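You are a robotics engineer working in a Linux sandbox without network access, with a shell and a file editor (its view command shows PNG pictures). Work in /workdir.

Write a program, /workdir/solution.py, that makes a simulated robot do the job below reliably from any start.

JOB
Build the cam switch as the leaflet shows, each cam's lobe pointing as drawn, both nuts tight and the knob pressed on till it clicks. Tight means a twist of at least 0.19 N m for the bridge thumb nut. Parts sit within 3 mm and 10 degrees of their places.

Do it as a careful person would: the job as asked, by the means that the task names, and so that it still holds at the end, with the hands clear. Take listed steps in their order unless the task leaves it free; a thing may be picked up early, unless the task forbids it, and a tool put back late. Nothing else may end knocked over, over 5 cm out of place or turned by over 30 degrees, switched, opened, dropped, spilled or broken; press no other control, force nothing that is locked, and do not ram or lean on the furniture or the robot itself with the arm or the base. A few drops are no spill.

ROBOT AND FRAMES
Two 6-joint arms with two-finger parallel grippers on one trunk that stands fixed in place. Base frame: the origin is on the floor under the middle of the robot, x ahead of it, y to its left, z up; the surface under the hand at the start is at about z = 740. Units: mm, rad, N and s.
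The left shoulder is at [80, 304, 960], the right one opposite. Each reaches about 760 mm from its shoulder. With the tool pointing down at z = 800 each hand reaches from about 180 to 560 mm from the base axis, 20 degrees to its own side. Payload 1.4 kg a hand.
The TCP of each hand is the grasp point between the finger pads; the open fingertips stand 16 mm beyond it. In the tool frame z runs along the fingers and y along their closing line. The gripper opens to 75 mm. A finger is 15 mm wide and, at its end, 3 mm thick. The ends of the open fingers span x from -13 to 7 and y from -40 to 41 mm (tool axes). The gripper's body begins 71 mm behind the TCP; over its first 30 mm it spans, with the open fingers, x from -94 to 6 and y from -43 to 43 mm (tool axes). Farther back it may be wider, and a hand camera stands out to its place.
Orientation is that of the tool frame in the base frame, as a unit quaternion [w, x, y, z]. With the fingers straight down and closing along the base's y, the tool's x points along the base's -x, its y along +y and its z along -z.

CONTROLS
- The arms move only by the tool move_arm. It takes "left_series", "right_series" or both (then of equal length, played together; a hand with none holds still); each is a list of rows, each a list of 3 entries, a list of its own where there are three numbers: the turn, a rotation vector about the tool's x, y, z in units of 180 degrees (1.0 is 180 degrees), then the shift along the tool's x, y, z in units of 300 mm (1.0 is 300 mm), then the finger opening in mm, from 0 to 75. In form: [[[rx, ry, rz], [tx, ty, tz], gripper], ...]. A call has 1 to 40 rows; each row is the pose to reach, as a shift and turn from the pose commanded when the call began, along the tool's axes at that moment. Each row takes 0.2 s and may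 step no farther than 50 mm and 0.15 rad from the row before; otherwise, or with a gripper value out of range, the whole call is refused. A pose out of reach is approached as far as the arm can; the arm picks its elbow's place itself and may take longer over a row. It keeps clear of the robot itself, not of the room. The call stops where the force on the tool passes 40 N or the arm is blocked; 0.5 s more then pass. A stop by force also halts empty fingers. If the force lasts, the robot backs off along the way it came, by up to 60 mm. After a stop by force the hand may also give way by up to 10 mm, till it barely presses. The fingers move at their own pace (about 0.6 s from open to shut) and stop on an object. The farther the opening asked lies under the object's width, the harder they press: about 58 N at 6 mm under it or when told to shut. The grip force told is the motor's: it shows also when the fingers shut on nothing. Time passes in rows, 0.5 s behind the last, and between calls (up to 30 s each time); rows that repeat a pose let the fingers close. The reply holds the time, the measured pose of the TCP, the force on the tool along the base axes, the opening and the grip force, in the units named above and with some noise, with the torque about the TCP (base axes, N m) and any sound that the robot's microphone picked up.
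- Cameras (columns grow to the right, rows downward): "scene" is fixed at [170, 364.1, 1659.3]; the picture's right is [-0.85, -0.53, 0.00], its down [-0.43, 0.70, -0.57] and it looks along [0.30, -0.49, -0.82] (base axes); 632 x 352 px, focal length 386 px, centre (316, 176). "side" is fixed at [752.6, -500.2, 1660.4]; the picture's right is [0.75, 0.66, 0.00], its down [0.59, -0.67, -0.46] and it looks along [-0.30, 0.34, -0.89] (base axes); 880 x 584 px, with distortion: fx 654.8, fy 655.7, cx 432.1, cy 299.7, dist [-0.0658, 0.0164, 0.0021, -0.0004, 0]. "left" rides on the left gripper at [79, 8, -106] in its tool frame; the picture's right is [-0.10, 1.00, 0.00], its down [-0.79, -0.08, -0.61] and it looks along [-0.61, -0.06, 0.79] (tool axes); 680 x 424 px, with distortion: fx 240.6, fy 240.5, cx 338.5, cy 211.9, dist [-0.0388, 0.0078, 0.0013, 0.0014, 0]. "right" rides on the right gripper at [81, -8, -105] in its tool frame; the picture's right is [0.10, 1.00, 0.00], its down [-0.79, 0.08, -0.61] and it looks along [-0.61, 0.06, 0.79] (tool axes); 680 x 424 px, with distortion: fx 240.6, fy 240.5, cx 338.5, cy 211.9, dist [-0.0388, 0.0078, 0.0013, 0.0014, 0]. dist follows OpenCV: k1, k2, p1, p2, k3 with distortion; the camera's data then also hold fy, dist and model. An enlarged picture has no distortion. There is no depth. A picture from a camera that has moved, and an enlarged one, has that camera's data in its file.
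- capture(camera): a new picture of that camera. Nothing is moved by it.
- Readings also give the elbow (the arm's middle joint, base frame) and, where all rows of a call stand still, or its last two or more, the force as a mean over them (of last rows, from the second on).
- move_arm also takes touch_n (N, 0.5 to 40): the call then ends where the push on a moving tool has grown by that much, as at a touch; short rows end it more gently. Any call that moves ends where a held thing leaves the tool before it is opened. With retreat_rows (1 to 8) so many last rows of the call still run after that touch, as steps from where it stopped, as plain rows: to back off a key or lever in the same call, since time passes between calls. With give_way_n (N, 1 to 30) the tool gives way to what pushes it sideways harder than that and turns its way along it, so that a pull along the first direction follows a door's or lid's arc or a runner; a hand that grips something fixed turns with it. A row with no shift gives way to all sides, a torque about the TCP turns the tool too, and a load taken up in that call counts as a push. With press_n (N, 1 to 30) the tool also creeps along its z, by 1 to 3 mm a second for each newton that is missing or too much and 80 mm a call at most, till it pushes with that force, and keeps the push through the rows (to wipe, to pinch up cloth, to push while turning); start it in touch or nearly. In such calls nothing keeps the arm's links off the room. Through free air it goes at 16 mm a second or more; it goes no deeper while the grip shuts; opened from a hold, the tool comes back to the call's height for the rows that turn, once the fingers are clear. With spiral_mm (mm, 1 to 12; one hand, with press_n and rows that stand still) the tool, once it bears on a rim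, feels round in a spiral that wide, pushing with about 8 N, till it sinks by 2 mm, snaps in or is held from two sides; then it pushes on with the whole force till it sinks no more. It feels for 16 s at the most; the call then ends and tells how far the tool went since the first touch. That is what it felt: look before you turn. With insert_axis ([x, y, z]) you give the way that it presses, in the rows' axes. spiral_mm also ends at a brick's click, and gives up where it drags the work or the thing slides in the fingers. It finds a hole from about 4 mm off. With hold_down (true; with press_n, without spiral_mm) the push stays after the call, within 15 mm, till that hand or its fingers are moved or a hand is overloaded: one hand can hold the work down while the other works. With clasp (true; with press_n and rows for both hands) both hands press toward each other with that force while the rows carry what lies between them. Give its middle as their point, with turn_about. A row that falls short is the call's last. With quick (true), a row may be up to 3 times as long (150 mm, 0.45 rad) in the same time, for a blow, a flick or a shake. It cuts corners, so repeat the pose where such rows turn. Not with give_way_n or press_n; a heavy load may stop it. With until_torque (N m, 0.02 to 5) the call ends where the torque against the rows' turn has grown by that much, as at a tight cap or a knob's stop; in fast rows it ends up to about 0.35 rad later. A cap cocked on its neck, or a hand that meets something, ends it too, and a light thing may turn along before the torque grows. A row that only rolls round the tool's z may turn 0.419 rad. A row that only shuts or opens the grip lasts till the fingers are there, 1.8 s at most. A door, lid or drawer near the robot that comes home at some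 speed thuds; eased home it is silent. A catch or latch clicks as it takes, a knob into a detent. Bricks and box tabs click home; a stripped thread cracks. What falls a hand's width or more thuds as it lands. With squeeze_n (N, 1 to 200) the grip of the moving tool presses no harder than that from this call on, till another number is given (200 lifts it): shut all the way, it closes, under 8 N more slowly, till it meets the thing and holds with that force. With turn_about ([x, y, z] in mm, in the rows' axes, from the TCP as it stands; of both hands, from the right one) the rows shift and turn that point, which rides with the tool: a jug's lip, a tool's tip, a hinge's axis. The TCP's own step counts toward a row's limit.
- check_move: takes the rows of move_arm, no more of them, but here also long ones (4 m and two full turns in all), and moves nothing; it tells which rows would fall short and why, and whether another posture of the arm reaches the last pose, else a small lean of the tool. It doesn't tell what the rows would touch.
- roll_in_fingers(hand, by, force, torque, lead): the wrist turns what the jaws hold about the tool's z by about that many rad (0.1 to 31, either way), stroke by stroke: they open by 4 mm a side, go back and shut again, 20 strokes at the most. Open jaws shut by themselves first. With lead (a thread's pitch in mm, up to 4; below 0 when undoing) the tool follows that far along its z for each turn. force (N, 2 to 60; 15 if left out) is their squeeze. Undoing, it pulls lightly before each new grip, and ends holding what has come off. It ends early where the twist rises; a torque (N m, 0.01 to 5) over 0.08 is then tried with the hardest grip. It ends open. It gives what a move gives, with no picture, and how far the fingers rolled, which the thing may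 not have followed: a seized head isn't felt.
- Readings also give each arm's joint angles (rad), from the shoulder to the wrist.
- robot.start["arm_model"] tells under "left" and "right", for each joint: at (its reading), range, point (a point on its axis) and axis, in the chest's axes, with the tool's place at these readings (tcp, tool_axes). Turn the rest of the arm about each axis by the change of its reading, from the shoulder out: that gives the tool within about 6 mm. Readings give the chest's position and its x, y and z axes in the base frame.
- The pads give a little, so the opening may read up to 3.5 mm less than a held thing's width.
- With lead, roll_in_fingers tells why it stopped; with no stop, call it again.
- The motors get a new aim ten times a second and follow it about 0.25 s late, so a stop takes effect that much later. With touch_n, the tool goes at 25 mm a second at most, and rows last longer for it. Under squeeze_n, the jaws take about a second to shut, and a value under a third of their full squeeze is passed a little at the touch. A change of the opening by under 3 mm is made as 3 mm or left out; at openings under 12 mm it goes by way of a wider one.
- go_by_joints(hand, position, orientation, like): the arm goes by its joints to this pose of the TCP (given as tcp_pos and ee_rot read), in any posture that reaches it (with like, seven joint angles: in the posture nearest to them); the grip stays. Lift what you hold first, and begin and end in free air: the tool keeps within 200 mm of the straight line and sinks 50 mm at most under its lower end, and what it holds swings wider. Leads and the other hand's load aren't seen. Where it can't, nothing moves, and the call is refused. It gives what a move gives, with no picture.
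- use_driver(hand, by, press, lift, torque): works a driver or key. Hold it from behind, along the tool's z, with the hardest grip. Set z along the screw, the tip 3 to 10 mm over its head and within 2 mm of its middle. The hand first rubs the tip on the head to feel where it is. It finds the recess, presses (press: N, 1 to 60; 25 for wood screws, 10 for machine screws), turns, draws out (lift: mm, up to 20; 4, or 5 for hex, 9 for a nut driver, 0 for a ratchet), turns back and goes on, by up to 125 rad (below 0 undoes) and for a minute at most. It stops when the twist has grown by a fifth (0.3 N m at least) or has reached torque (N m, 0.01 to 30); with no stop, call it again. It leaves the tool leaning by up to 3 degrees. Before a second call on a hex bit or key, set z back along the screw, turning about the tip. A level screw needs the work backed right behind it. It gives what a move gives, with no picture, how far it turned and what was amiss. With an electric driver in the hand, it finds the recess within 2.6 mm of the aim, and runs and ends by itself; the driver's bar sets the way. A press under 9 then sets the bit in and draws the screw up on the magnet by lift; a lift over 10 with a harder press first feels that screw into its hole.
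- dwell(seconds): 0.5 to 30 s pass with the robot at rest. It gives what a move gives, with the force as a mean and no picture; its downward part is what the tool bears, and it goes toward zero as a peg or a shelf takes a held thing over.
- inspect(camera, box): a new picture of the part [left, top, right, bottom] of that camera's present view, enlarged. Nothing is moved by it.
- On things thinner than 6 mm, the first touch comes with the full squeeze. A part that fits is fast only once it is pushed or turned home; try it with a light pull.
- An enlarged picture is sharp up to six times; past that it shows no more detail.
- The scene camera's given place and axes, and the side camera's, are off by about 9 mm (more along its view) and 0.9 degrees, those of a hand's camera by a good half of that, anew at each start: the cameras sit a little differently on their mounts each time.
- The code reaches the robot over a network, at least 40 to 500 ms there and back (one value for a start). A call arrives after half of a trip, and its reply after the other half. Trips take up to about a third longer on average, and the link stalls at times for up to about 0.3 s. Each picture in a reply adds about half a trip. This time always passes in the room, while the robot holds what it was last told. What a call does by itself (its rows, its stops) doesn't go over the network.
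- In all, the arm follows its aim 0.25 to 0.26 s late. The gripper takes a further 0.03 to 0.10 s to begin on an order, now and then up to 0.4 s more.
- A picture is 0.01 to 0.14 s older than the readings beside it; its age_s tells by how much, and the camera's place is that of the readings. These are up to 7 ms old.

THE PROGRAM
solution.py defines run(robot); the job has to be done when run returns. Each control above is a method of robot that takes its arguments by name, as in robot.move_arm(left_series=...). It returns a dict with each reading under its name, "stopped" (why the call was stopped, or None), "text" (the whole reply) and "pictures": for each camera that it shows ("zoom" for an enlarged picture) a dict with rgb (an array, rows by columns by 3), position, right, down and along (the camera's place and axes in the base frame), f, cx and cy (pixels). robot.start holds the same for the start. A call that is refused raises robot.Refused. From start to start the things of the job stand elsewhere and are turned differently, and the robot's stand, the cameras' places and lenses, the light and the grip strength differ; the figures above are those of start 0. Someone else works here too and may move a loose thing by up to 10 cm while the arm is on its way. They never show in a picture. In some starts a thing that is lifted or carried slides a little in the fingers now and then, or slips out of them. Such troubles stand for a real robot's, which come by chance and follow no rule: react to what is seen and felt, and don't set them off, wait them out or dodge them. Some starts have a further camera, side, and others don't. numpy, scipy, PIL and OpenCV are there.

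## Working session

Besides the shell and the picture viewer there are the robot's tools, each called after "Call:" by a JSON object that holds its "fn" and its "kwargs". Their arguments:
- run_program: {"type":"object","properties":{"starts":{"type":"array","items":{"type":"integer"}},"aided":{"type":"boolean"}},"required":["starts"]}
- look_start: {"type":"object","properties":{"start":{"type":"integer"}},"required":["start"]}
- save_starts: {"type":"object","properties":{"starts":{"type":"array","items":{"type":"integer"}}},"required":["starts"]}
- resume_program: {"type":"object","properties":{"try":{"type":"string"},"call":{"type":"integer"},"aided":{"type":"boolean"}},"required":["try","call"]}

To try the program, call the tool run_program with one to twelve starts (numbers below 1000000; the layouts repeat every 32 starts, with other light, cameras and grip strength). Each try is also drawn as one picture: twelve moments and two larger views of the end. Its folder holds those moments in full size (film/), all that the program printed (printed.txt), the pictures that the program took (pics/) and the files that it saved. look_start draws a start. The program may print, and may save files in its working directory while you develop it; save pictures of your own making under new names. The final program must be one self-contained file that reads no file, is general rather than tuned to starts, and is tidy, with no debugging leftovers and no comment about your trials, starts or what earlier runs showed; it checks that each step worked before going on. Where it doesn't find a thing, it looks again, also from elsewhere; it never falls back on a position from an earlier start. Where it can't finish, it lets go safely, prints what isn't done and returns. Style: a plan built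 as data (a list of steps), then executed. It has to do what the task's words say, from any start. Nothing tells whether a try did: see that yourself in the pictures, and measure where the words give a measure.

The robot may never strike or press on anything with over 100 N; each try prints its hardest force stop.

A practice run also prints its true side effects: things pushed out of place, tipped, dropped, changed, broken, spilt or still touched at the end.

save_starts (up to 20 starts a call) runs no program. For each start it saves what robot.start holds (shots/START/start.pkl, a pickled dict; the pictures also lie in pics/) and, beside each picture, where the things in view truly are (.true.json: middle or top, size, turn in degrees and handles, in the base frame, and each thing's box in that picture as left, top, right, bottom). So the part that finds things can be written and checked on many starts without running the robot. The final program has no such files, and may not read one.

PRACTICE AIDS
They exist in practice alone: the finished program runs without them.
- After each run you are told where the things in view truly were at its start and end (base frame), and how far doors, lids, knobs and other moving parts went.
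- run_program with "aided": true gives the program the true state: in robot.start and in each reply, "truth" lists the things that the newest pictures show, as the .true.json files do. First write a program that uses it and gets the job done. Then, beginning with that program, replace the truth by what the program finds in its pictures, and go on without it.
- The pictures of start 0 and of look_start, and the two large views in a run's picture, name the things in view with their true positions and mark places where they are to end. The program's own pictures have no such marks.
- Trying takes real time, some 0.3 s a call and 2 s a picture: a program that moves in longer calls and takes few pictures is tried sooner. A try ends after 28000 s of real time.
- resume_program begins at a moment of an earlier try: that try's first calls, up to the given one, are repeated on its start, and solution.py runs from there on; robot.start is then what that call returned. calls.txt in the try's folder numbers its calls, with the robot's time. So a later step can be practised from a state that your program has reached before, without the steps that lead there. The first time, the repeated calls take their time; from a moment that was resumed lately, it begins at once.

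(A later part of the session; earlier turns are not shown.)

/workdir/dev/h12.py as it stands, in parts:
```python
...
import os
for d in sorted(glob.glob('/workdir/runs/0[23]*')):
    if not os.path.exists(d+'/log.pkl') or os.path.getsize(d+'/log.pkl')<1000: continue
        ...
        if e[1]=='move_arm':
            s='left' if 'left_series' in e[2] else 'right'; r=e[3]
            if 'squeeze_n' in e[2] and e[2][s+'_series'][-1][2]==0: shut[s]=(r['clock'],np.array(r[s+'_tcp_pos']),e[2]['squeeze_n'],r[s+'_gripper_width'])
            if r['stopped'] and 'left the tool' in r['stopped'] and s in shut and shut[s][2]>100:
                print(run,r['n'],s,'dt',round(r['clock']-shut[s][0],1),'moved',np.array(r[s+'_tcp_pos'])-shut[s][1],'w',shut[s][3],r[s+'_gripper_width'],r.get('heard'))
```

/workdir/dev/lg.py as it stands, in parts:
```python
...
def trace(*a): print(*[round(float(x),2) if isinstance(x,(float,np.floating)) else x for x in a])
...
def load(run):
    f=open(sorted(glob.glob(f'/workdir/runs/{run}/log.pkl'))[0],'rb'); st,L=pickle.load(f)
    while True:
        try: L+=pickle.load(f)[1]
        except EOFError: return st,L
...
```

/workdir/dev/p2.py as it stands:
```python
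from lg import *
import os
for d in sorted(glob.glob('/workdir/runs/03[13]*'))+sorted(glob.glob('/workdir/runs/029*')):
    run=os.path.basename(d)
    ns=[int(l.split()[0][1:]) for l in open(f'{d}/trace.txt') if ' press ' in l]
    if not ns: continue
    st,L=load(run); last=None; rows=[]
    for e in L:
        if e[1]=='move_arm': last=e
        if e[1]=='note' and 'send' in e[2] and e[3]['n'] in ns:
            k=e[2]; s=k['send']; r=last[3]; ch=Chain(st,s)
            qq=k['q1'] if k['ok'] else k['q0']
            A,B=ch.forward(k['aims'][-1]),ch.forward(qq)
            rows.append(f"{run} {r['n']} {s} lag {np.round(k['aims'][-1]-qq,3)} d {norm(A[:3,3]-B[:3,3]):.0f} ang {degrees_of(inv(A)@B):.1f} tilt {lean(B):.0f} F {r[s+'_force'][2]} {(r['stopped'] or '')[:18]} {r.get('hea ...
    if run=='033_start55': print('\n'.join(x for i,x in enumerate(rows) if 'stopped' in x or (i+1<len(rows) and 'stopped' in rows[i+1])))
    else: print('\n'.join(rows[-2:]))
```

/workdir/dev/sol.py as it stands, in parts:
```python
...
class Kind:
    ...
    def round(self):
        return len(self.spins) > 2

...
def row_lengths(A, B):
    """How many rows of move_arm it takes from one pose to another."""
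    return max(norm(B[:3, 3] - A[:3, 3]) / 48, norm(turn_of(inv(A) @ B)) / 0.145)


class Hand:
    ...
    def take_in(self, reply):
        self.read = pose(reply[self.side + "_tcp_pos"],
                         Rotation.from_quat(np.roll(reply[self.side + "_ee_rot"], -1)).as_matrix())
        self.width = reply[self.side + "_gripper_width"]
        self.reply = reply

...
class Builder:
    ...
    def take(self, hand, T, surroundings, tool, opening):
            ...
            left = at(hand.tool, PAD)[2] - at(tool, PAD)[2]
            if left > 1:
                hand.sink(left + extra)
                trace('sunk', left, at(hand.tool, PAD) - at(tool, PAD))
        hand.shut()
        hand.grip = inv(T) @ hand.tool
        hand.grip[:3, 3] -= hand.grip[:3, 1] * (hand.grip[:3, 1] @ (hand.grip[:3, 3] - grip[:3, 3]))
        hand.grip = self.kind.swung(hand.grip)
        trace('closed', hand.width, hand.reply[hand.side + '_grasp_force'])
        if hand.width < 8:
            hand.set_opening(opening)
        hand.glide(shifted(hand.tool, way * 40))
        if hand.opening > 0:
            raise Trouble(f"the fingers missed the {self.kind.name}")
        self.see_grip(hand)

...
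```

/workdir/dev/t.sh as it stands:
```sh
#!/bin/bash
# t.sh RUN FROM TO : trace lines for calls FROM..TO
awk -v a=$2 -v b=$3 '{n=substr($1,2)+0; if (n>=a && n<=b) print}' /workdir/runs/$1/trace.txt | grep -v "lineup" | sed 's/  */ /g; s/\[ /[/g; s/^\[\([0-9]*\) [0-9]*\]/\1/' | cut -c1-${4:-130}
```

```bash
cd /workdir; for d in runs/035*; do echo "$(basename $d) $(grep tighten $d/trace.txt | sed 's/  */ /g' | awk '{print $(NF-2),$(NF-1),$NF}' | tr '\n' '|')"; done; sed -i "s#/workdir/runs/03\[13\]\*'))+sorted(glob.glob('/workdir/runs/029\*'))#/workdir/runs/035*'))#" dev/p2.py; cd dev; python3 p2.py; cd ..; for a in "63 555 585" "63 890 925" "66 692 725" "70 696 725"; do set -- $a; echo "## $1"; dev/t.sh 035_start$1 $2 $3 | grep -v " base "; done
```

```text
035_start59 0.04 0.16 0.42]|0.36 0.5 ]|
035_start60 [0.32 0.32 0.55]|0.32 0.33 0.37]|
035_start61 0.33 0.28 0.41]|0.1 0.19 0.49]|
035_start62 tighten [0.25 0.39]|tighten [0.33 0.45]|
035_start63 0.2 0.33 0.47]|0.3 0.31 0.46]|
035_start64 [0.22 0.26 0.38]|0.25 0.28 0.43]|
035_start65 tighten [0.31 0.41]|tighten [0.3 0.44]|
035_start66 0.23 0.25 0.31]|tighten [0.23 0.37]|[0.29 0.36 0.47]|
035_start67 0.18 0.26 0.37]|tighten [0.3 0.38]|
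035_start68 tighten [0.34 0.43]|0.33 0.34 0.41]|
035_start70 tighten [0.34 0.39]|0.26 0.35 0.39]|
035_start71 0.18 0.24 0.33]|[0.26 0.4 ]|0.1 0.31 0.41]|
035_start59 961 right lag [-0.    0.1   0.05 -0.02 -0.   -0.  ] d 58 ang 7.3 tilt 7 F 17.9  
035_start59 962 right lag [-0.    0.12  0.06 -0.02 -0.   -0.  ] d 70 ang 8.9 tilt 7 F 21.3  snap
035_start60 972 right lag [-0.    0.16  0.09  0.18  0.01 -0.  ] d 142 ang 24.8 tilt 25 F 23.7  
035_start60 973 right lag [-0.    0.19  0.11  0.2   0.01 -0.  ] d 164 ang 28.9 tilt 25 F 3.9 stopped in row 4 ( snap
035_start61 931 right lag [0.   0.12 0.07 0.15 0.   0.  ] d 113 ang 19.2 tilt 30 F 16.2  
035_start61 932 right lag [0.   0.14 0.09 0.18 0.01 0.  ] d 138 ang 23.7 tilt 30 F 1.3 stopped in row 4 ( snap
035_start62 912 right lag [-0.    0.15  0.09  0.07 -0.    0.  ] d 110 ang 17.6 tilt 16 F 24.8  
035_start62 913 right lag [-0.    0.17  0.1   0.09  0.    0.  ] d 124 ang 20.2 tilt 15 F 25.9  snap
035_start63 1105 right lag [-0.    0.16  0.05  0.06 -0.01  0.  ] d 101 ang 15.7 tilt 13 F 23.3  
035_start63 1106 right lag [-0.    0.18  0.07  0.06 -0.    0.  ] d 115 ang 17.7 tilt 13 F 25.9  snap
035_start64 893 right lag [ 0.    0.1   0.05 -0.04  0.    0.  ] d 56 ang 5.6 tilt 4 F 16.9  
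035_start64 894 right lag [ 0.    0.12  0.05 -0.05  0.   -0.  ] d 68 ang 6.8 tilt 4 F 20.4  snap
035_start65 946 left lag [ 0.    0.13  0.08  0.14  0.01 -0.  ] d 115 ang 20.0 tilt 24 F 21.7  
035_start65 947 left lag [ 0.    0.15  0.1   0.17  0.01 -0.01] d 135 ang 23.7 tilt 24 F 23.0  snap
035_start66 864 left lag [ 0.    0.1   0.05  0.   -0.01  0.  ] d 64 ang 8.9 tilt 10 F 17.9  
035_start66 865 left lag [ 0.    0.13  0.06  0.01 -0.01  0.  ] d 77 ang 10.8 tilt 10 F 21.0  snap
035_start67 1022 left lag [ 0.    0.09  0.05  0.07 -0.    0.  ] d 72 ang 11.9 tilt 22 F 11.2  
035_start67 1023 left lag [ 0.    0.11  0.07  0.09 -0.01  0.  ] d 91 ang 15.2 tilt 22 F 16.4  snap
035_start68 1077 right lag [ 0.    0.2   0.12  0.28  0.02 -0.01] d 190 ang 34.6 tilt 31 F 3.9 stopped in row 8 ( 
035_start68 1078 right lag [-0.    0.23  0.12  0.32  0.02 -0.01] d 209 ang 38.8 tilt 31 F 4.3 stopped in row 7 ( snap
035_start70 895 right lag [-0.    0.15  0.08  0.04  0.   -0.  ] d 104 ang 15.7 tilt 13 F 23.1  
035_start70 896 right lag [-0.    0.17  0.09  0.05  0.   -0.  ] d 116 ang 17.7 tilt 13 F 25.5  snap
035_start71 942 left lag [ 0.    0.1   0.06  0.06 -0.01 -0.  ] d 80 ang 13.1 tilt 17 F 15.8  
035_start71 943 left lag [ 0.    0.12  0.08  0.08 -0.   -0.  ] d 97 ang 15.9 tilt 17 F 19.4  snap
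## 63
557 grip 0.8 33.1 [-0.52 -0. -0.33] [-0.29 0.2 0.49]
557 gap 13.21 [-2.65 2.36] [1.04 1.55 0.65] 0.5
560 grip 0.81 33.1 [0.48 0.03 0.31] [0.48 -0.21 -0.75]
560 gap 13.62 [-1.72 2.83] [1.44 1.17 -1.03] 0.55
563 grip 0.65 33.1 [0.37 0.06 0.24] [0.36 -0.18 -0.56]
563 entered [0.48 -0.38 -7.29] [0.14 -0.12 -1.54]
564 slide [0.06 0.02 0.52] [0.09 -0.04 -0.11]
568 SEAT 9 0.83 [-0.64 -0.14 0.04] [-0.03 0.49 0.27]
568 === step 10 switch
572 spot switch [595.37 288.56 753. ] 0.72 True
572 fetch switch left [3.56 inf] [599.78 295.45 738.29] 0.69 5.43 43.7
572 TROUBLE a place is out of the left arm's reach
575 spot switch [592.04 297.02 753. ] 0.78 True
575 fetch switch left [3.75 inf] [596.72 297.84 737.5 ] 0.65 30.3 43.7
577 again 0.79 [-1.89 -0.3 -0.19] [-0.63 -0.07 -0.04]
579 again 0.74 [-0.78 -0.89 0.14] [0.25 -0.13 0.15]
580 sunk 8.62 [-0.07 -0.53 -0.53]
581 closed 27.4 50.3
583 grip 0.64 27.4 [0.06 -0.49 -0.28] [-0.08 -0. 0.16]
583 route 10 left inf 0.0 2.42
585 down [1.27 -2.54 2.19]
## 63
890 grip 0.73 23.2 [-0.24 0.02 -0.18] [-0.12 -0.16 -10.99]
890 route 14 left inf 6.0 2.51
892 down [0.99 -1.27 1.91]
894 fetch thumb nut right [2.3 0.3] [345. -170. 740.] 0.0 12.0 41.0
897 again 0.63 [-0.22 -1.51 -0.64] [0.22 -0.13 -0.61]
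899 again 0.65 [0.05 -0.43 -0.35] [0.82 0.16 9.03]
900 sunk 7.35 [-1.09 -0.13 -0.56]
901 closed 23.2 49.8
902 TROUBLE the right arm was stopped on its way
910 spot thumb nut [286.8 -142.85 753. ] 0.72 True
910 fetch thumb nut right [2.3 0.3] [287.65 -142.32 735.72] 1.08 7.08 41.0
912 again 0.66 [-2.05 0.79 3.29] [0.12 -0.62 -1.51]
914 again 0.67 [0.15 -0.2 -0.08] [0.46 0.49 -0.36]
915 sunk 6.7 [-0.65 0.34 0.25]
916 closed 23.6 50.0
918 grip 0.69 23.6 [0.4 -0.48 -0.25] [-0.82 -0.24 0.09]
918 route 14 right 0.3 6.0 2.3
921 grip 0.7 23.2 [-0.36 -0.03 0.35] [0.58 -1.12 1.35]
921 gap 37.08 [-1.36 10.41] [4.28 0.11 0.05] 1.54
924 grip 0.66 23.2 [0.23 0.13 -0.34] [0.25 -0.27 0.69]
924 gap 10.4 [-1.11 2.49] [1.57 0.14 0.01] 0.54
## 66
692 === step 14 thumb nut
697 spot thumb nut [640.09 350.76 753. ] 0.8 True
697 fetch thumb nut left [0.95 inf] [637.16 350.71 745.32] 1.16 29.14 41.0
699 again 0.87 [-0.07 -5.9 -0.47] [-0.28 -0.21 -8.51]
701 again 0.78 [-0. 0.15 0.12] [-0.08 -0.24 -9.82]
702 sunk 8.21 [0.52 -0.09 0.15]
703 closed 22.9 51.8
704 TROUBLE the left arm was stopped on its way
710 spot thumb nut [638.65 350.15 753. ] 0.81 True
710 fetch thumb nut left [1.57 inf] [636.24 350.02 744.96] 0.92 29.69 41.0
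712 again 0.83 [-0.17 -3.63 -0.44] [-0.02 -0.49 11.21]
714 again 0.77 [-0.39 -1.73 0.25] [-0.15 -0.18 3.48]
716 again 0.77 [0.02 0.64 0.1 ] [0.07 0.08 16.42]
717 sunk 6.77 [-1.14 -1.04 -1.35]
718 closed 23.5 52.7
720 grip 0.78 23.5 [-0.72 -0.58 0.22] [0.23 -0.14 5.52]
720 route 14 left 0.7 6.0 2.38
723 grip 0.8 23.5 [0.25 0.12 -0.19] [-0.14 0.15 0.97]
723 gap 31.94 [3.62 8.54] [3.89 -0.23 -0.01] 1.23
## 70
698 spot thumb nut [633.19 84.4 753. ] 0.76 True
698 fetch thumb nut left [3.12 inf] [630.9 84.8 744.51] 0.94 41.08 41.0
700 again 0.82 [-2.08 -0.98 0.23] [0.02 -0.57 -1.18]
702 again 0.71 [-1.72 -1.68 0.55] [0.07 -0.22 7.87]
704 again 0.73 [0.41 0.7 0.17] [0.02 -0.07 8.76]
705 sunk 5.74 [-0.85 -0.65 -1.88]
706 closed 23.4 50.1
707 TROUBLE the left arm was stopped on its way
713 spot thumb nut [633.5 84.21 753. ] 0.76 True
713 fetch thumb nut left [3.46 inf] [630.71 83.83 745.14] 0.88 35.18 41.0
715 again 0.77 [-4.09 -1.63 0.13] [0.47 -0.72 2.61]
717 again 0.78 [-0.45 1. 0.04] [-0.15 -0.22 -3.27]
718 sunk 6.82 [0.95 -0.96 2.83]
719 sunk 2.83 [-1.29 -0.51 -1.55]
720 closed 23.4 49.8
722 grip 0.71 23.4 [-0.12 0.18 0.54] [0.23 -0.3 -9.64]
722 route 14 left inf 6.0 2.67
724 down [0.12 -2.41 3.36]
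```

```bash
cd /workdir/dev; cat > h13.py <<'E'
from lg import *
import os
for d in sorted(glob.glob('/workdir/runs/0[23]*')):
    run=os.path.basename(d)
    if not os.path.exists(d+'/trace.txt') or not os.path.exists(d+'/log.pkl'): continue
    T=open(d+'/trace.txt').read()
    if 'stopped on its way' not in T and 'slipped' not in T: continue
    st,L=load(run); closed=None; lifts=0
    cl=[(int(l.split()[0][1:]),l.split(']')[1].strip()) for l in T.split('\n') if ' closed ' in l]
    clock={e[3]['n']:e[3].get('clock') for e in L if e[1]!='note'}
    for e in L:
        if e[1]=='move_arm' and 'left the tool' in (e[3]['stopped'] or ''):
            r=e[3]; s='left' if 'left_series' in e[2] else 'right'
            c=[c for c in cl if c[0]<r['n']][-1]
            print(run,e[0],r['n'],'grasp#',cl.index(c),'of',len(cl),c,'dt',round(r['clock']-clock[c[0]],1),r['stopped'][:18],'rows',len(e[2][s+'_series']),'z',r[s+'_tcp_pos'][2],'w',r[s+'_gripper_width'],'F',r[s+'_grasp_force'],r.get('heard'))
E
python3 h13.py
```

```text
031_start42 s13 655 grasp# 17 of 21 (555, 'closed 23.0 58.9') dt 287.0 stopped in row 17  rows 29 z 851.0 w 0.1 F 0.1 None
031_start51 s13 653 grasp# 14 of 17 (558, 'closed 23.8 52.9') dt 308.3 stopped in row 25  rows 29 z 846.5 w 0.0 F 6.1 None
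031_start52 s12 550 grasp# 15 of 21 (547, 'closed 29.0 52.1') dt 5.3 stopped in row 8 ( rows 30 z 883.6 w 0.0 F 38.3 None
031_start52 s14 877 grasp# 20 of 21 (781, 'closed 23.8 52.1') dt 282.2 stopped in row 24  rows 29 z 860.0 w 20.3 F 0.1 None
031_start53 s13 798 grasp# 22 of 26 (797, 'closed 23.5 50.9') dt 2.0 stopped in row 6 ( rows 8 z 792.6 w 0.0 F 31.0 None
033_start57 s13 599 grasp# 19 of 24 (596, 'closed 23.2 50.3') dt 5.0 stopped in row 6 ( rows 14 z 889.2 w 0.0 F 28.7 thud
033_start78 s12 595 grasp# 17 of 24 (592, 'closed 29.2 55.0') dt 4.2 stopped in row 5 ( rows 19 z 888.7 w 0.0 F 40.7 None
033_start78 s12 613 grasp# 18 of 24 (610, 'closed 29.2 54.5') dt 4.4 stopped in row 6 ( rows 18 z 885.1 w 0.0 F 36.8 None
035_start63 s14 902 grasp# 25 of 28 (901, 'closed 23.2 49.8') dt 2.6 stopped in row 5 ( rows 8 z 800.7 w 0.0 F 30.4 None
035_start66 s14 704 grasp# 15 of 18 (703, 'closed 22.9 51.8') dt 2.7 stopped in row 8 ( rows 8 z 799.9 w 0.0 F 31.8 None
035_start70 s14 707 grasp# 17 of 21 (706, 'closed 23.4 50.1') dt 2.2 stopped in row 6 ( rows 8 z 808.6 w 0.0 F 29.6 None
```

```bash
cd /workdir; for a in "59 108 135" "65 366 395" "71 324 350" "62 98 115" "70 216 238" "67 88 106" "64 90 105"; do set -- $a; echo "## $1"; dev/t.sh 035_start$1 $2 $3 110 | grep -v " base \|sunk\|gap"; done; for d in runs/035*; do echo $(basename $d) $(grep -c " gap " $d/trace.txt) $(grep -c " entered " $d/trace.txt) $(grep -c " stall " $d/trace.txt) $(grep -c " fetch " $d/trace.txt); done
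```

```text
## 59
109 grip 0.67 27.0 [0.1 -0.01 0.07] [0.1 -0.03 -0.21]
112 grip 0.67 27.0 [-0.03 0.04 -0. ] [0.04 0.04 -0.03]
112 entered [0.64 -0.45 -8. ] [-0.32 -0.52 -0.28]
113 slide [0.32 0.57 33.34] [0.03 -0.24 -0.2 ]
114 slide [0.2 -0.31 19.2 ] [-0.09 -0.24 -0.01]
115 slide [0.74 -0.33 3.24] [-0.04 -0.14 -0.11]
116 slide [0.29 0.29 2.22] [0.24 -0.2 -0.01]
119 grip 0.45 27.0 [-3.54 0.09 -2.05] [0.3 2.44 1.21]
119 TROUBLE the switch cannot be made out in the hand
119 route 1 right 0.22 0.0 2.1
121 down [-1.78 -0.28 0.6 ]
123 fetch switch right [2.09 0.09] [345. -170. 740.] 0.0 12.0 43.7
125 again 0.76 [-1.03 -0.61 -0.02] [-0.85 -0.16 0.93]
127 again 0.73 [-0.37 0.29 0.3 ] [0.09 -0.41 0.45]
129 again 0.73 [0.5 -1.04 0.06] [0.03 -0.02 -0.22]
131 closed 27.2 52.8
133 grip 0.65 27.2 [1.11 0.13 -0.74] [0.08 -0.21 0.19]
133 route 1 right 0.0 0.0 2.09
## 65
366 again 0.71 [0.52 -0.05 0.07] [2.77 2.54 -2.67]
368 again 0.73 [0.38 -0.9 -0.37] [0.87 -0.14 1.58]
372 again 0.73 [0.17 1.16 -0.1 ] [0.12 0.16 0.19]
374 closed 27.4 55.9
376 grip 0.32 27.4 [1.14 -1.2 0.58] [-1.09 2.17 13.33]
376 TROUBLE the switch cannot be made out in the hand
376 route 7 left inf 0.0 2.99
380 down [-1.2 0.22 -0.27]
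382 fetch switch left [0.11 2.11] [345. 170. 740.] 0.0 18.0 43.7
384 again 0.81 [1.15 0.17 -1.86] [-0.33 0.15 3.32]
386 again 0.74 [0.14 -0.29 0.4 ] [-0.21 0.19 -0.23]
388 closed 27.4 56.0
390 grip 0.6 27.4 [-0.74 0.01 -0.24] [0.48 0.14 0.87]
390 route 7 left 0.02 0.3 2.11
393 grip 0.71 27.0 [-0.05 0.03 -0.01] [-0.23 0.12 -0.38]
## 71
324 again 0.59 [-1.66 -0.46 2.16] [-1.89 -3.62 2.07]
326 again 0.56 [-0.73 -0.14 0.39] [-4.13 -0.12 -8.5 ]
329 again 0.54 [0.43 -1.22 -0.64] [-1.55 -0.3 -7.33]
332 closed 27.1 55.7
334 grip 0.41 27.1 [-2.28 -3.61 -2.71] [-9.36 19.35 -3.68]
334 TROUBLE the switch cannot be made out in the hand
334 route 7 left inf 0.0 2.96
336 down [1.15 -0.74 -0.31]
338 fetch switch left [0.16 2.09] [345. 0. 740.] 0.0 12.0 43.7
340 again 0.7 [-2.53 3.81 0.36] [-0.3 0.03 -2.23]
342 again 0.66 [0.61 0.11 0.93] [0.18 -0.12 -0.06]
344 closed 27.0 55.5
346 grip 0.61 27.0 [1.12 0.12 0.19] [0.28 0.05 0.19]
346 route 7 left 0.0 0.0 2.09
## 62
101 spot switch [420.4 287.21 753. ] 0.72 True
101 fetch switch left [2.81 inf] [426.57 287.68 746.74] 21.56 22.94 43.7
103 again 0.19 [-3.88 16.63 -2.19] [-1.08 2.83 4.97]
103 TROUBLE the switch is no longer where it was seen
106 spot switch [473. 132.68 753. ] 0.82 True
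106 fetch switch right [2.72 2.43] [473.2 132.58 744.2 ] 0.78 31.58 43.7
109 again 0.75 [5.42 -5.61 7.03] [0.51 -1.69 -1.47]
111 again 0.75 [-1.21 -0.02 0.82] [-0.44 1.04 1.51]
113 again 0.76 [0.18 -0.34 -0.04] [-0.05 0.27 0.09]
115 again 0.76 [-0.03 0.04 0.19] [0.06 0.02 0.07]
## 70
219 SEAT 3 0.82 [-0.13 0.35 0.24] [0.07 -0.22 0.03]
219 === step 4 switch
222 spot switch [467.18 131.15 753. ] 0.78 True
222 fetch switch left [2.47 4.66] [467.29 131.52 746.6 ] 0.51 36.46 43.7
224 again 0.32 [7. -11.98 10.84] [-11.32 -3.29 -8.48]
224 TROUBLE the switch is no longer where it was seen
227 spot switch [462.66 224.93 753. ] 0.84 True
227 fetch switch left [2.64 9.17] [462.48 224.93 747.7 ] 0.67 35.34 43.7
229 again 0.81 [-4. -0.01 -1.47] [-0.26 -0.94 0.04]
231 again 0.73 [-0.6 0.15 0.26] [0.21 0.49 -0.33]
233 closed 27.3 50.2
235 grip 0.58 27.3 [-1.07 0.08 0.36] [-0.1 0.15 0.05]
235 route 4 left 2.19 0.0 4.69
238 grip 0.73 27.3 [0.14 -0.14 -0. ] [-0.23 -0.53 -0.1 ]
## 67
91 spot switch [414.77 344.31 753. ] 0.72 True
91 fetch switch left [2.42 inf] [420.48 342.83 746.33] 19.25 24.35 43.7
93 again 0.34 [26.32 3.2 10.47] [-4.31 -15.77 10.44]
93 TROUBLE the switch is no longer where it was seen
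96 spot switch [471.14 328.77 753. ] 0.84 True
96 fetch switch left [0.33 inf] [471.76 329.59 747.96] 0.62 23.38 43.7
98 again 0.82 [-4.52 3.84 0.47] [-1.06 -0.33 0.06]
100 again 0.73 [-0.45 0.52 -0.01] [0.32 0.3 -0.13]
103 again 0.73 [0.2 -0.38 -0.1 ] [0.04 -0.07 0.04]
106 again 0.74 [-0.33 -0.19 0.16] [-0.05 0.01 -0.06]
## 64
92 spot switch [422.42 187.49 753. ] 0.7 True
92 fetch switch right [9.07 7.24] [428.05 192.33 739.55] 22.07 51.75 48.0
95 again 0.77 [-2.21 0.87 5.05] [-5.25 3.54 -2.66]
95 TROUBLE there is no room to take the switch
99 spot switch [420.63 189.75 753. ] 0.67 True
99 fetch switch left [3.24 3.88] [425.9 191.15 745.11] 21.54 33.5 43.7
101 again 0.76 [-1.37 -1.05 -4.13] [-1.37 4.02 0.23]
103 again 0.75 [-0.24 0.83 0.14] [-0.49 0.11 -0.44]
035_start59 58 17 3 26
035_start60 62 18 7 21
035_start61 53 17 7 19
035_start62 58 17 7 20
035_start63 67 21 5 29
035_start64 47 16 1 26
035_start65 52 17 1 25
035_start66 50 16 5 18
035_start67 58 16 3 26
035_start68 73 21 3 28
035_start70 51 17 6 22
035_start71 47 16 0 24
```

```bash
cd /workdir; for s in 77 81; do grep "find base\|errors" runs/033_start$s/trace.txt | grep -v errors; n=$(grep "base is not" runs/033_start$s/trace.txt | head -1 | sed 's/^\[\([0-9]*\).*/\1/'); dev/t.sh 033_start$s $((n-14)) $((n+16)); done; grep -h "mount\|find base" runs/035*/trace.txt | awk '{print $3,$4,$NF}' | sort | awk '{printf "%s ",$0; if (NR%6==0) print ""}'; echo; grep -h "base view" runs/03[35]*/trace.txt | awk '{print $NF}' | sort | head -8 | tr '\n' ' '; grep -h "  base " runs/035*/trace.txt | awk '{print $4}' | sort | head -20 | tr '\n' ' '
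```

```text
[12 13] find base left [492.86 101.45 738.08] -107.57 0.86
[33 48] find base right [499.28  77.17 737.47] -106.61 0.78
[78 122] find base left [505.22  89.82 744.19] -106.79 0.85
62 base 0.86 [-0.01 -0.56 0.3 ] [0.08 -0.04 0.02]
62 grip 0.76 33.1 [-0.01 0.23 -0.02] [1.42 -0.05 -0.87]
62 gap 11.16 [-0.36 2.58] [1.1 -0.33 -1.08] 0.54
65 base 0.86 [-0.27 0.06 -0.02] [-0.12 0.03 -0.03]
65 grip 0.76 33.1 [0.05 -0.17 0.07] [-1.3 -0.02 0.8 ]
65 gap 11.28 [0.18 3.3 ] [-0.21 -0.49 0.94] 1.5
68 base 0.85 [-0.01 0.47 0.16] [-0.03 0.02 0.01]
68 grip 0.77 33.1 [0.03 0.05 0.05] [0.29 0.03 -0.2 ]
68 entered [0.03 -0.32 -8.2 ] [-1.71 -0.42 0.79]
69 slide [0.8 -0.06 34.8 ] [-0.14 -0.12 0.14]
70 slide [0.51 0.08 16.71] [0.11 -0.17 0.14]
71 slide [0.57 0.37 3.1 ] [0.18 -0.08 0.14]
75 base 0.51 [-0.08 -1.43 0.38] [0.07 -0.03 -0.18]
75 TROUBLE the base is not where it was
78 find base left [505.22 89.82 744.19] -106.79 0.85
80 base 0.84 [0.1 0.04 0.07] [0.3 0.06 0. ]
80 SEAT 0 0.83 [-0.35 -0.01 -0.17] [0.36 0.15 0.14]
80 === step 1 switch
83 spot switch [424.57 320.25 753. ] 0.76 True
83 fetch switch left [1.26 inf] [431.52 317.99 746.39] 22.49 25.29 43.7
85 again 0.78 [2.17 -2.89 -3.75] [2. -1.73 0.28]
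87 again 0.72 [0.23 -0.11 -0.52] [0.32 0.21 -0.03]
89 again 0.74 [-0.17 0.12 0.24] [-0.16 -0.1 -0.02]
90 sunk 8.52 [0.45 -0.35 -0.29]
91 closed 27.7 54.3
[12 13] find base left [529.48  19.58 755.29] -114.2 0.84
[33 47] find base right [510.66  53.64 744.79] -107.0 0.77
[581 804] find base right [521.93  36.05 743.77] -112.44 0.71
566 base 0.72 [0.34 0.18 0.13] [-0. 0.05 -0.13]
566 grip 0.69 35.6 [0.01 0.29 0.09] [-0. -0.09 0.26]
566 gap 7.01 [0.54 0.62] [0.37 0.55 0.64] 0.54
569 base 0.73 [0.09 -0.31 -0.11] [-0.01 -0.01 0.04]
569 grip 0.73 35.6 [-0. -0.27 -0.08] [-0.04 0.07 -0.13]
569 gap 6.89 [-1.13 0.98] [0.19 0.96 -0.19] 0.43
572 base 0.72 [-0.24 -0.09 -0.21] [0.01 -0.04 0.01]
572 grip 0.69 35.6 [-0.02 -0.39 -0.08] [-0.13 0.12 -0.07]
572 entered [1.24 -0.94 -8.29] [-0.6 -0.15 -0.29]
573 slide [-0.32 -0.31 10.26] [-0.23 -0.11 0.05]
574 slide [-0.79 -0.64 -0.43] [-0.31 -0.02 0.14]
578 base 0.53 [-1. -0.31 0.89] [-0.2 -0.07 -0.08]
578 TROUBLE the base is not where it was
581 find base right [521.93 36.05 743.77] -112.44 0.71
583 base 0.77 [0.17 0.06 -0.61] [-0.15 -0.22 -0.03]
583 SEAT 11 0.79 [0.09 0.36 0.49] [-0.64 0.32 0.22]
583 === step 12 bridge
586 spot bridge [629.67 -209.42 753. ] 0.8 True
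586 fetch bridge right [inf 8.1] [631.73 -209.08 746.59] 11.73 39.21 60.0
588 again 0.87 [-1.95 -3.04 -4.03] [-0.22 0.37 -0.14]
590 again 0.79 [-0.08 -0.91 -0.12] [-0.18 0.15 -0.46]
592 again 0.79 [0.3 0.33 0.1 ] [0.21 -0.36 0.29]
593 sunk 7.84 [-1.17 0.36 -0.64]
594 closed 29.1 55.7
find base 0.73 find base 0.75 find base 0.75 find base 0.76 find base 0.77 find base 0.77 
find base 0.78 find base 0.78 find base 0.78 find base 0.79 find base 0.79 find base 0.8 
find base 0.8 find base 0.8 find base 0.81 find base 0.81 find base 0.82 find base 0.82 
find base 0.83 find base 0.83 find base 0.83 find base 0.84 find base 0.84 find base 0.85 
mount left np.float64(0.24)] mount left np.float64(0.25)] mount left np.float64(0.25)] mount left np.float64(0.93)] mount left np.float64(0.93)] mount left np.float64(0.93)] 
mount left np.float64(0.94)] mount left np.float64(0.94)] mount left np.float64(0.95)] mount left np.float64(0.95)] mount left np.float64(0.95)] mount left np.float64(0.95)] 
mount right np.float64(0.22)] mount right np.float64(0.24)] mount right np.float64(0.28)] mount right np.float64(0.51)] mount right np.float64(0.93)] mount right np.float64(0.94)] 
mount right np.float64(0.94)] mount right np.float64(0.94)] mount right np.float64(0.94)] mount right np.float64(0.95)] mount right np.float64(0.95)] mount right np.float64(0.95)] 

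0.67 0.7 0.72 0.73 0.73 0.74 0.74 0.74 0.55 0.58 0.61 0.61 0.62 0.62 0.62 0.62 0.63 0.63 0.64 0.64 0.64 0.64 0.64 0.64 0.64 0.64 0.65 0.65 
```

```bash
cd /workdir; ls; ls src dev; wc -l src/*; cat dev/build.sh; cat dev/ed.py
```

```text
dev
pics
runs
shots
solution.py
src
start0
v
dev:
a1.py
a2.py
a3.py
a4.py
a5.py
a6.py
b1.py
b2.py
b3.py
b4.py
b5.py
b6.py
b7.py
b8.py
b9.py
ba.py
base0.pkl
base1.pkl
bridges.pkl
build.sh
c1.py
c2.py
c3.py
cal12.pkl
cal13.pkl
d1.py
d2.py
d3.py
e1.py
e2.py
e3.py
e4.py
e5.py
ed.py
entries.pkl
ex_base.py
f1.py
f2.py
f3.py
f4.py
f5.py
f6.py
fing.pkl
g1.py
g2.py
g3.py
g3_0.pkl
g3_1.pkl
g4.py
grips.pkl
h1.py
h10.py
h11.py
h12.py
h13.py
h14.py
h15.py
h16.py
h17.py
h18.py
h19.py
h2.py
h20.py
h21.py
h22.py
h3.py
h4.py
h5.py
h6.py
h7.py
h8.py
h9.py
k1.py
kin.py
leaf.py
lg.py
logs.py
mbase.py
mkres.py
mont.py
mparts.py
n1.py
n2.py
n3.py
n4.py
n5.py
n6.py
old_nut_exp.py
p1.py
p2.py
parts0.pkl
rec.py
s1.py
s2.py
sends.pkl
sol.py
src_031
src_033
st.py
stat.py
t.sh
truth.py
vis.py
x_exp.py
x_lim.py
x_main.py
x_pulse.py
x_res.py
x_survey.py

src:
10_geom.py
20_vision.py
25_shapes.py
27_kinds.py
30_chain.py
40_hand.py
50_calib.py
60_find.py
70_grips.py
80_build.py
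90_plan.py
  117 src/10_geom.py
  274 src/20_vision.py
  142 src/25_shapes.py
  127 src/27_kinds.py
   61 src/30_chain.py
  250 src/40_hand.py
  106 src/50_calib.py
  139 src/60_find.py
  194 src/70_grips.py
  428 src/80_build.py
   39 src/90_plan.py
 1877 total
#!/bin/bash
cd /workdir; cat src/*.py > dev/sol.py; cat dev/sol.py "$@" > solution.py; python3 -c "import ast;ast.parse(open('solution.py').read())"
def sub(f,a,b):
    f='/workdir/src/'+f if not f.startswith('/') else f
    s=open(f).read(); assert s.count(a)==1,(f,a,s.count(a)); open(f,'w').write(s.replace(a,b))
def cut(f,a,b,new):
    "replace from the start of a up to (not including) b"
    f='/workdir/src/'+f if not f.startswith('/') else f
    s=open(f).read(); assert s.count(a)==1,(f,a,s.count(a)); i=s.index(a); j=len(s) if b is None else s.index(b,i+1); open(f,'w').write(s[:i]+new+s[j:])
```

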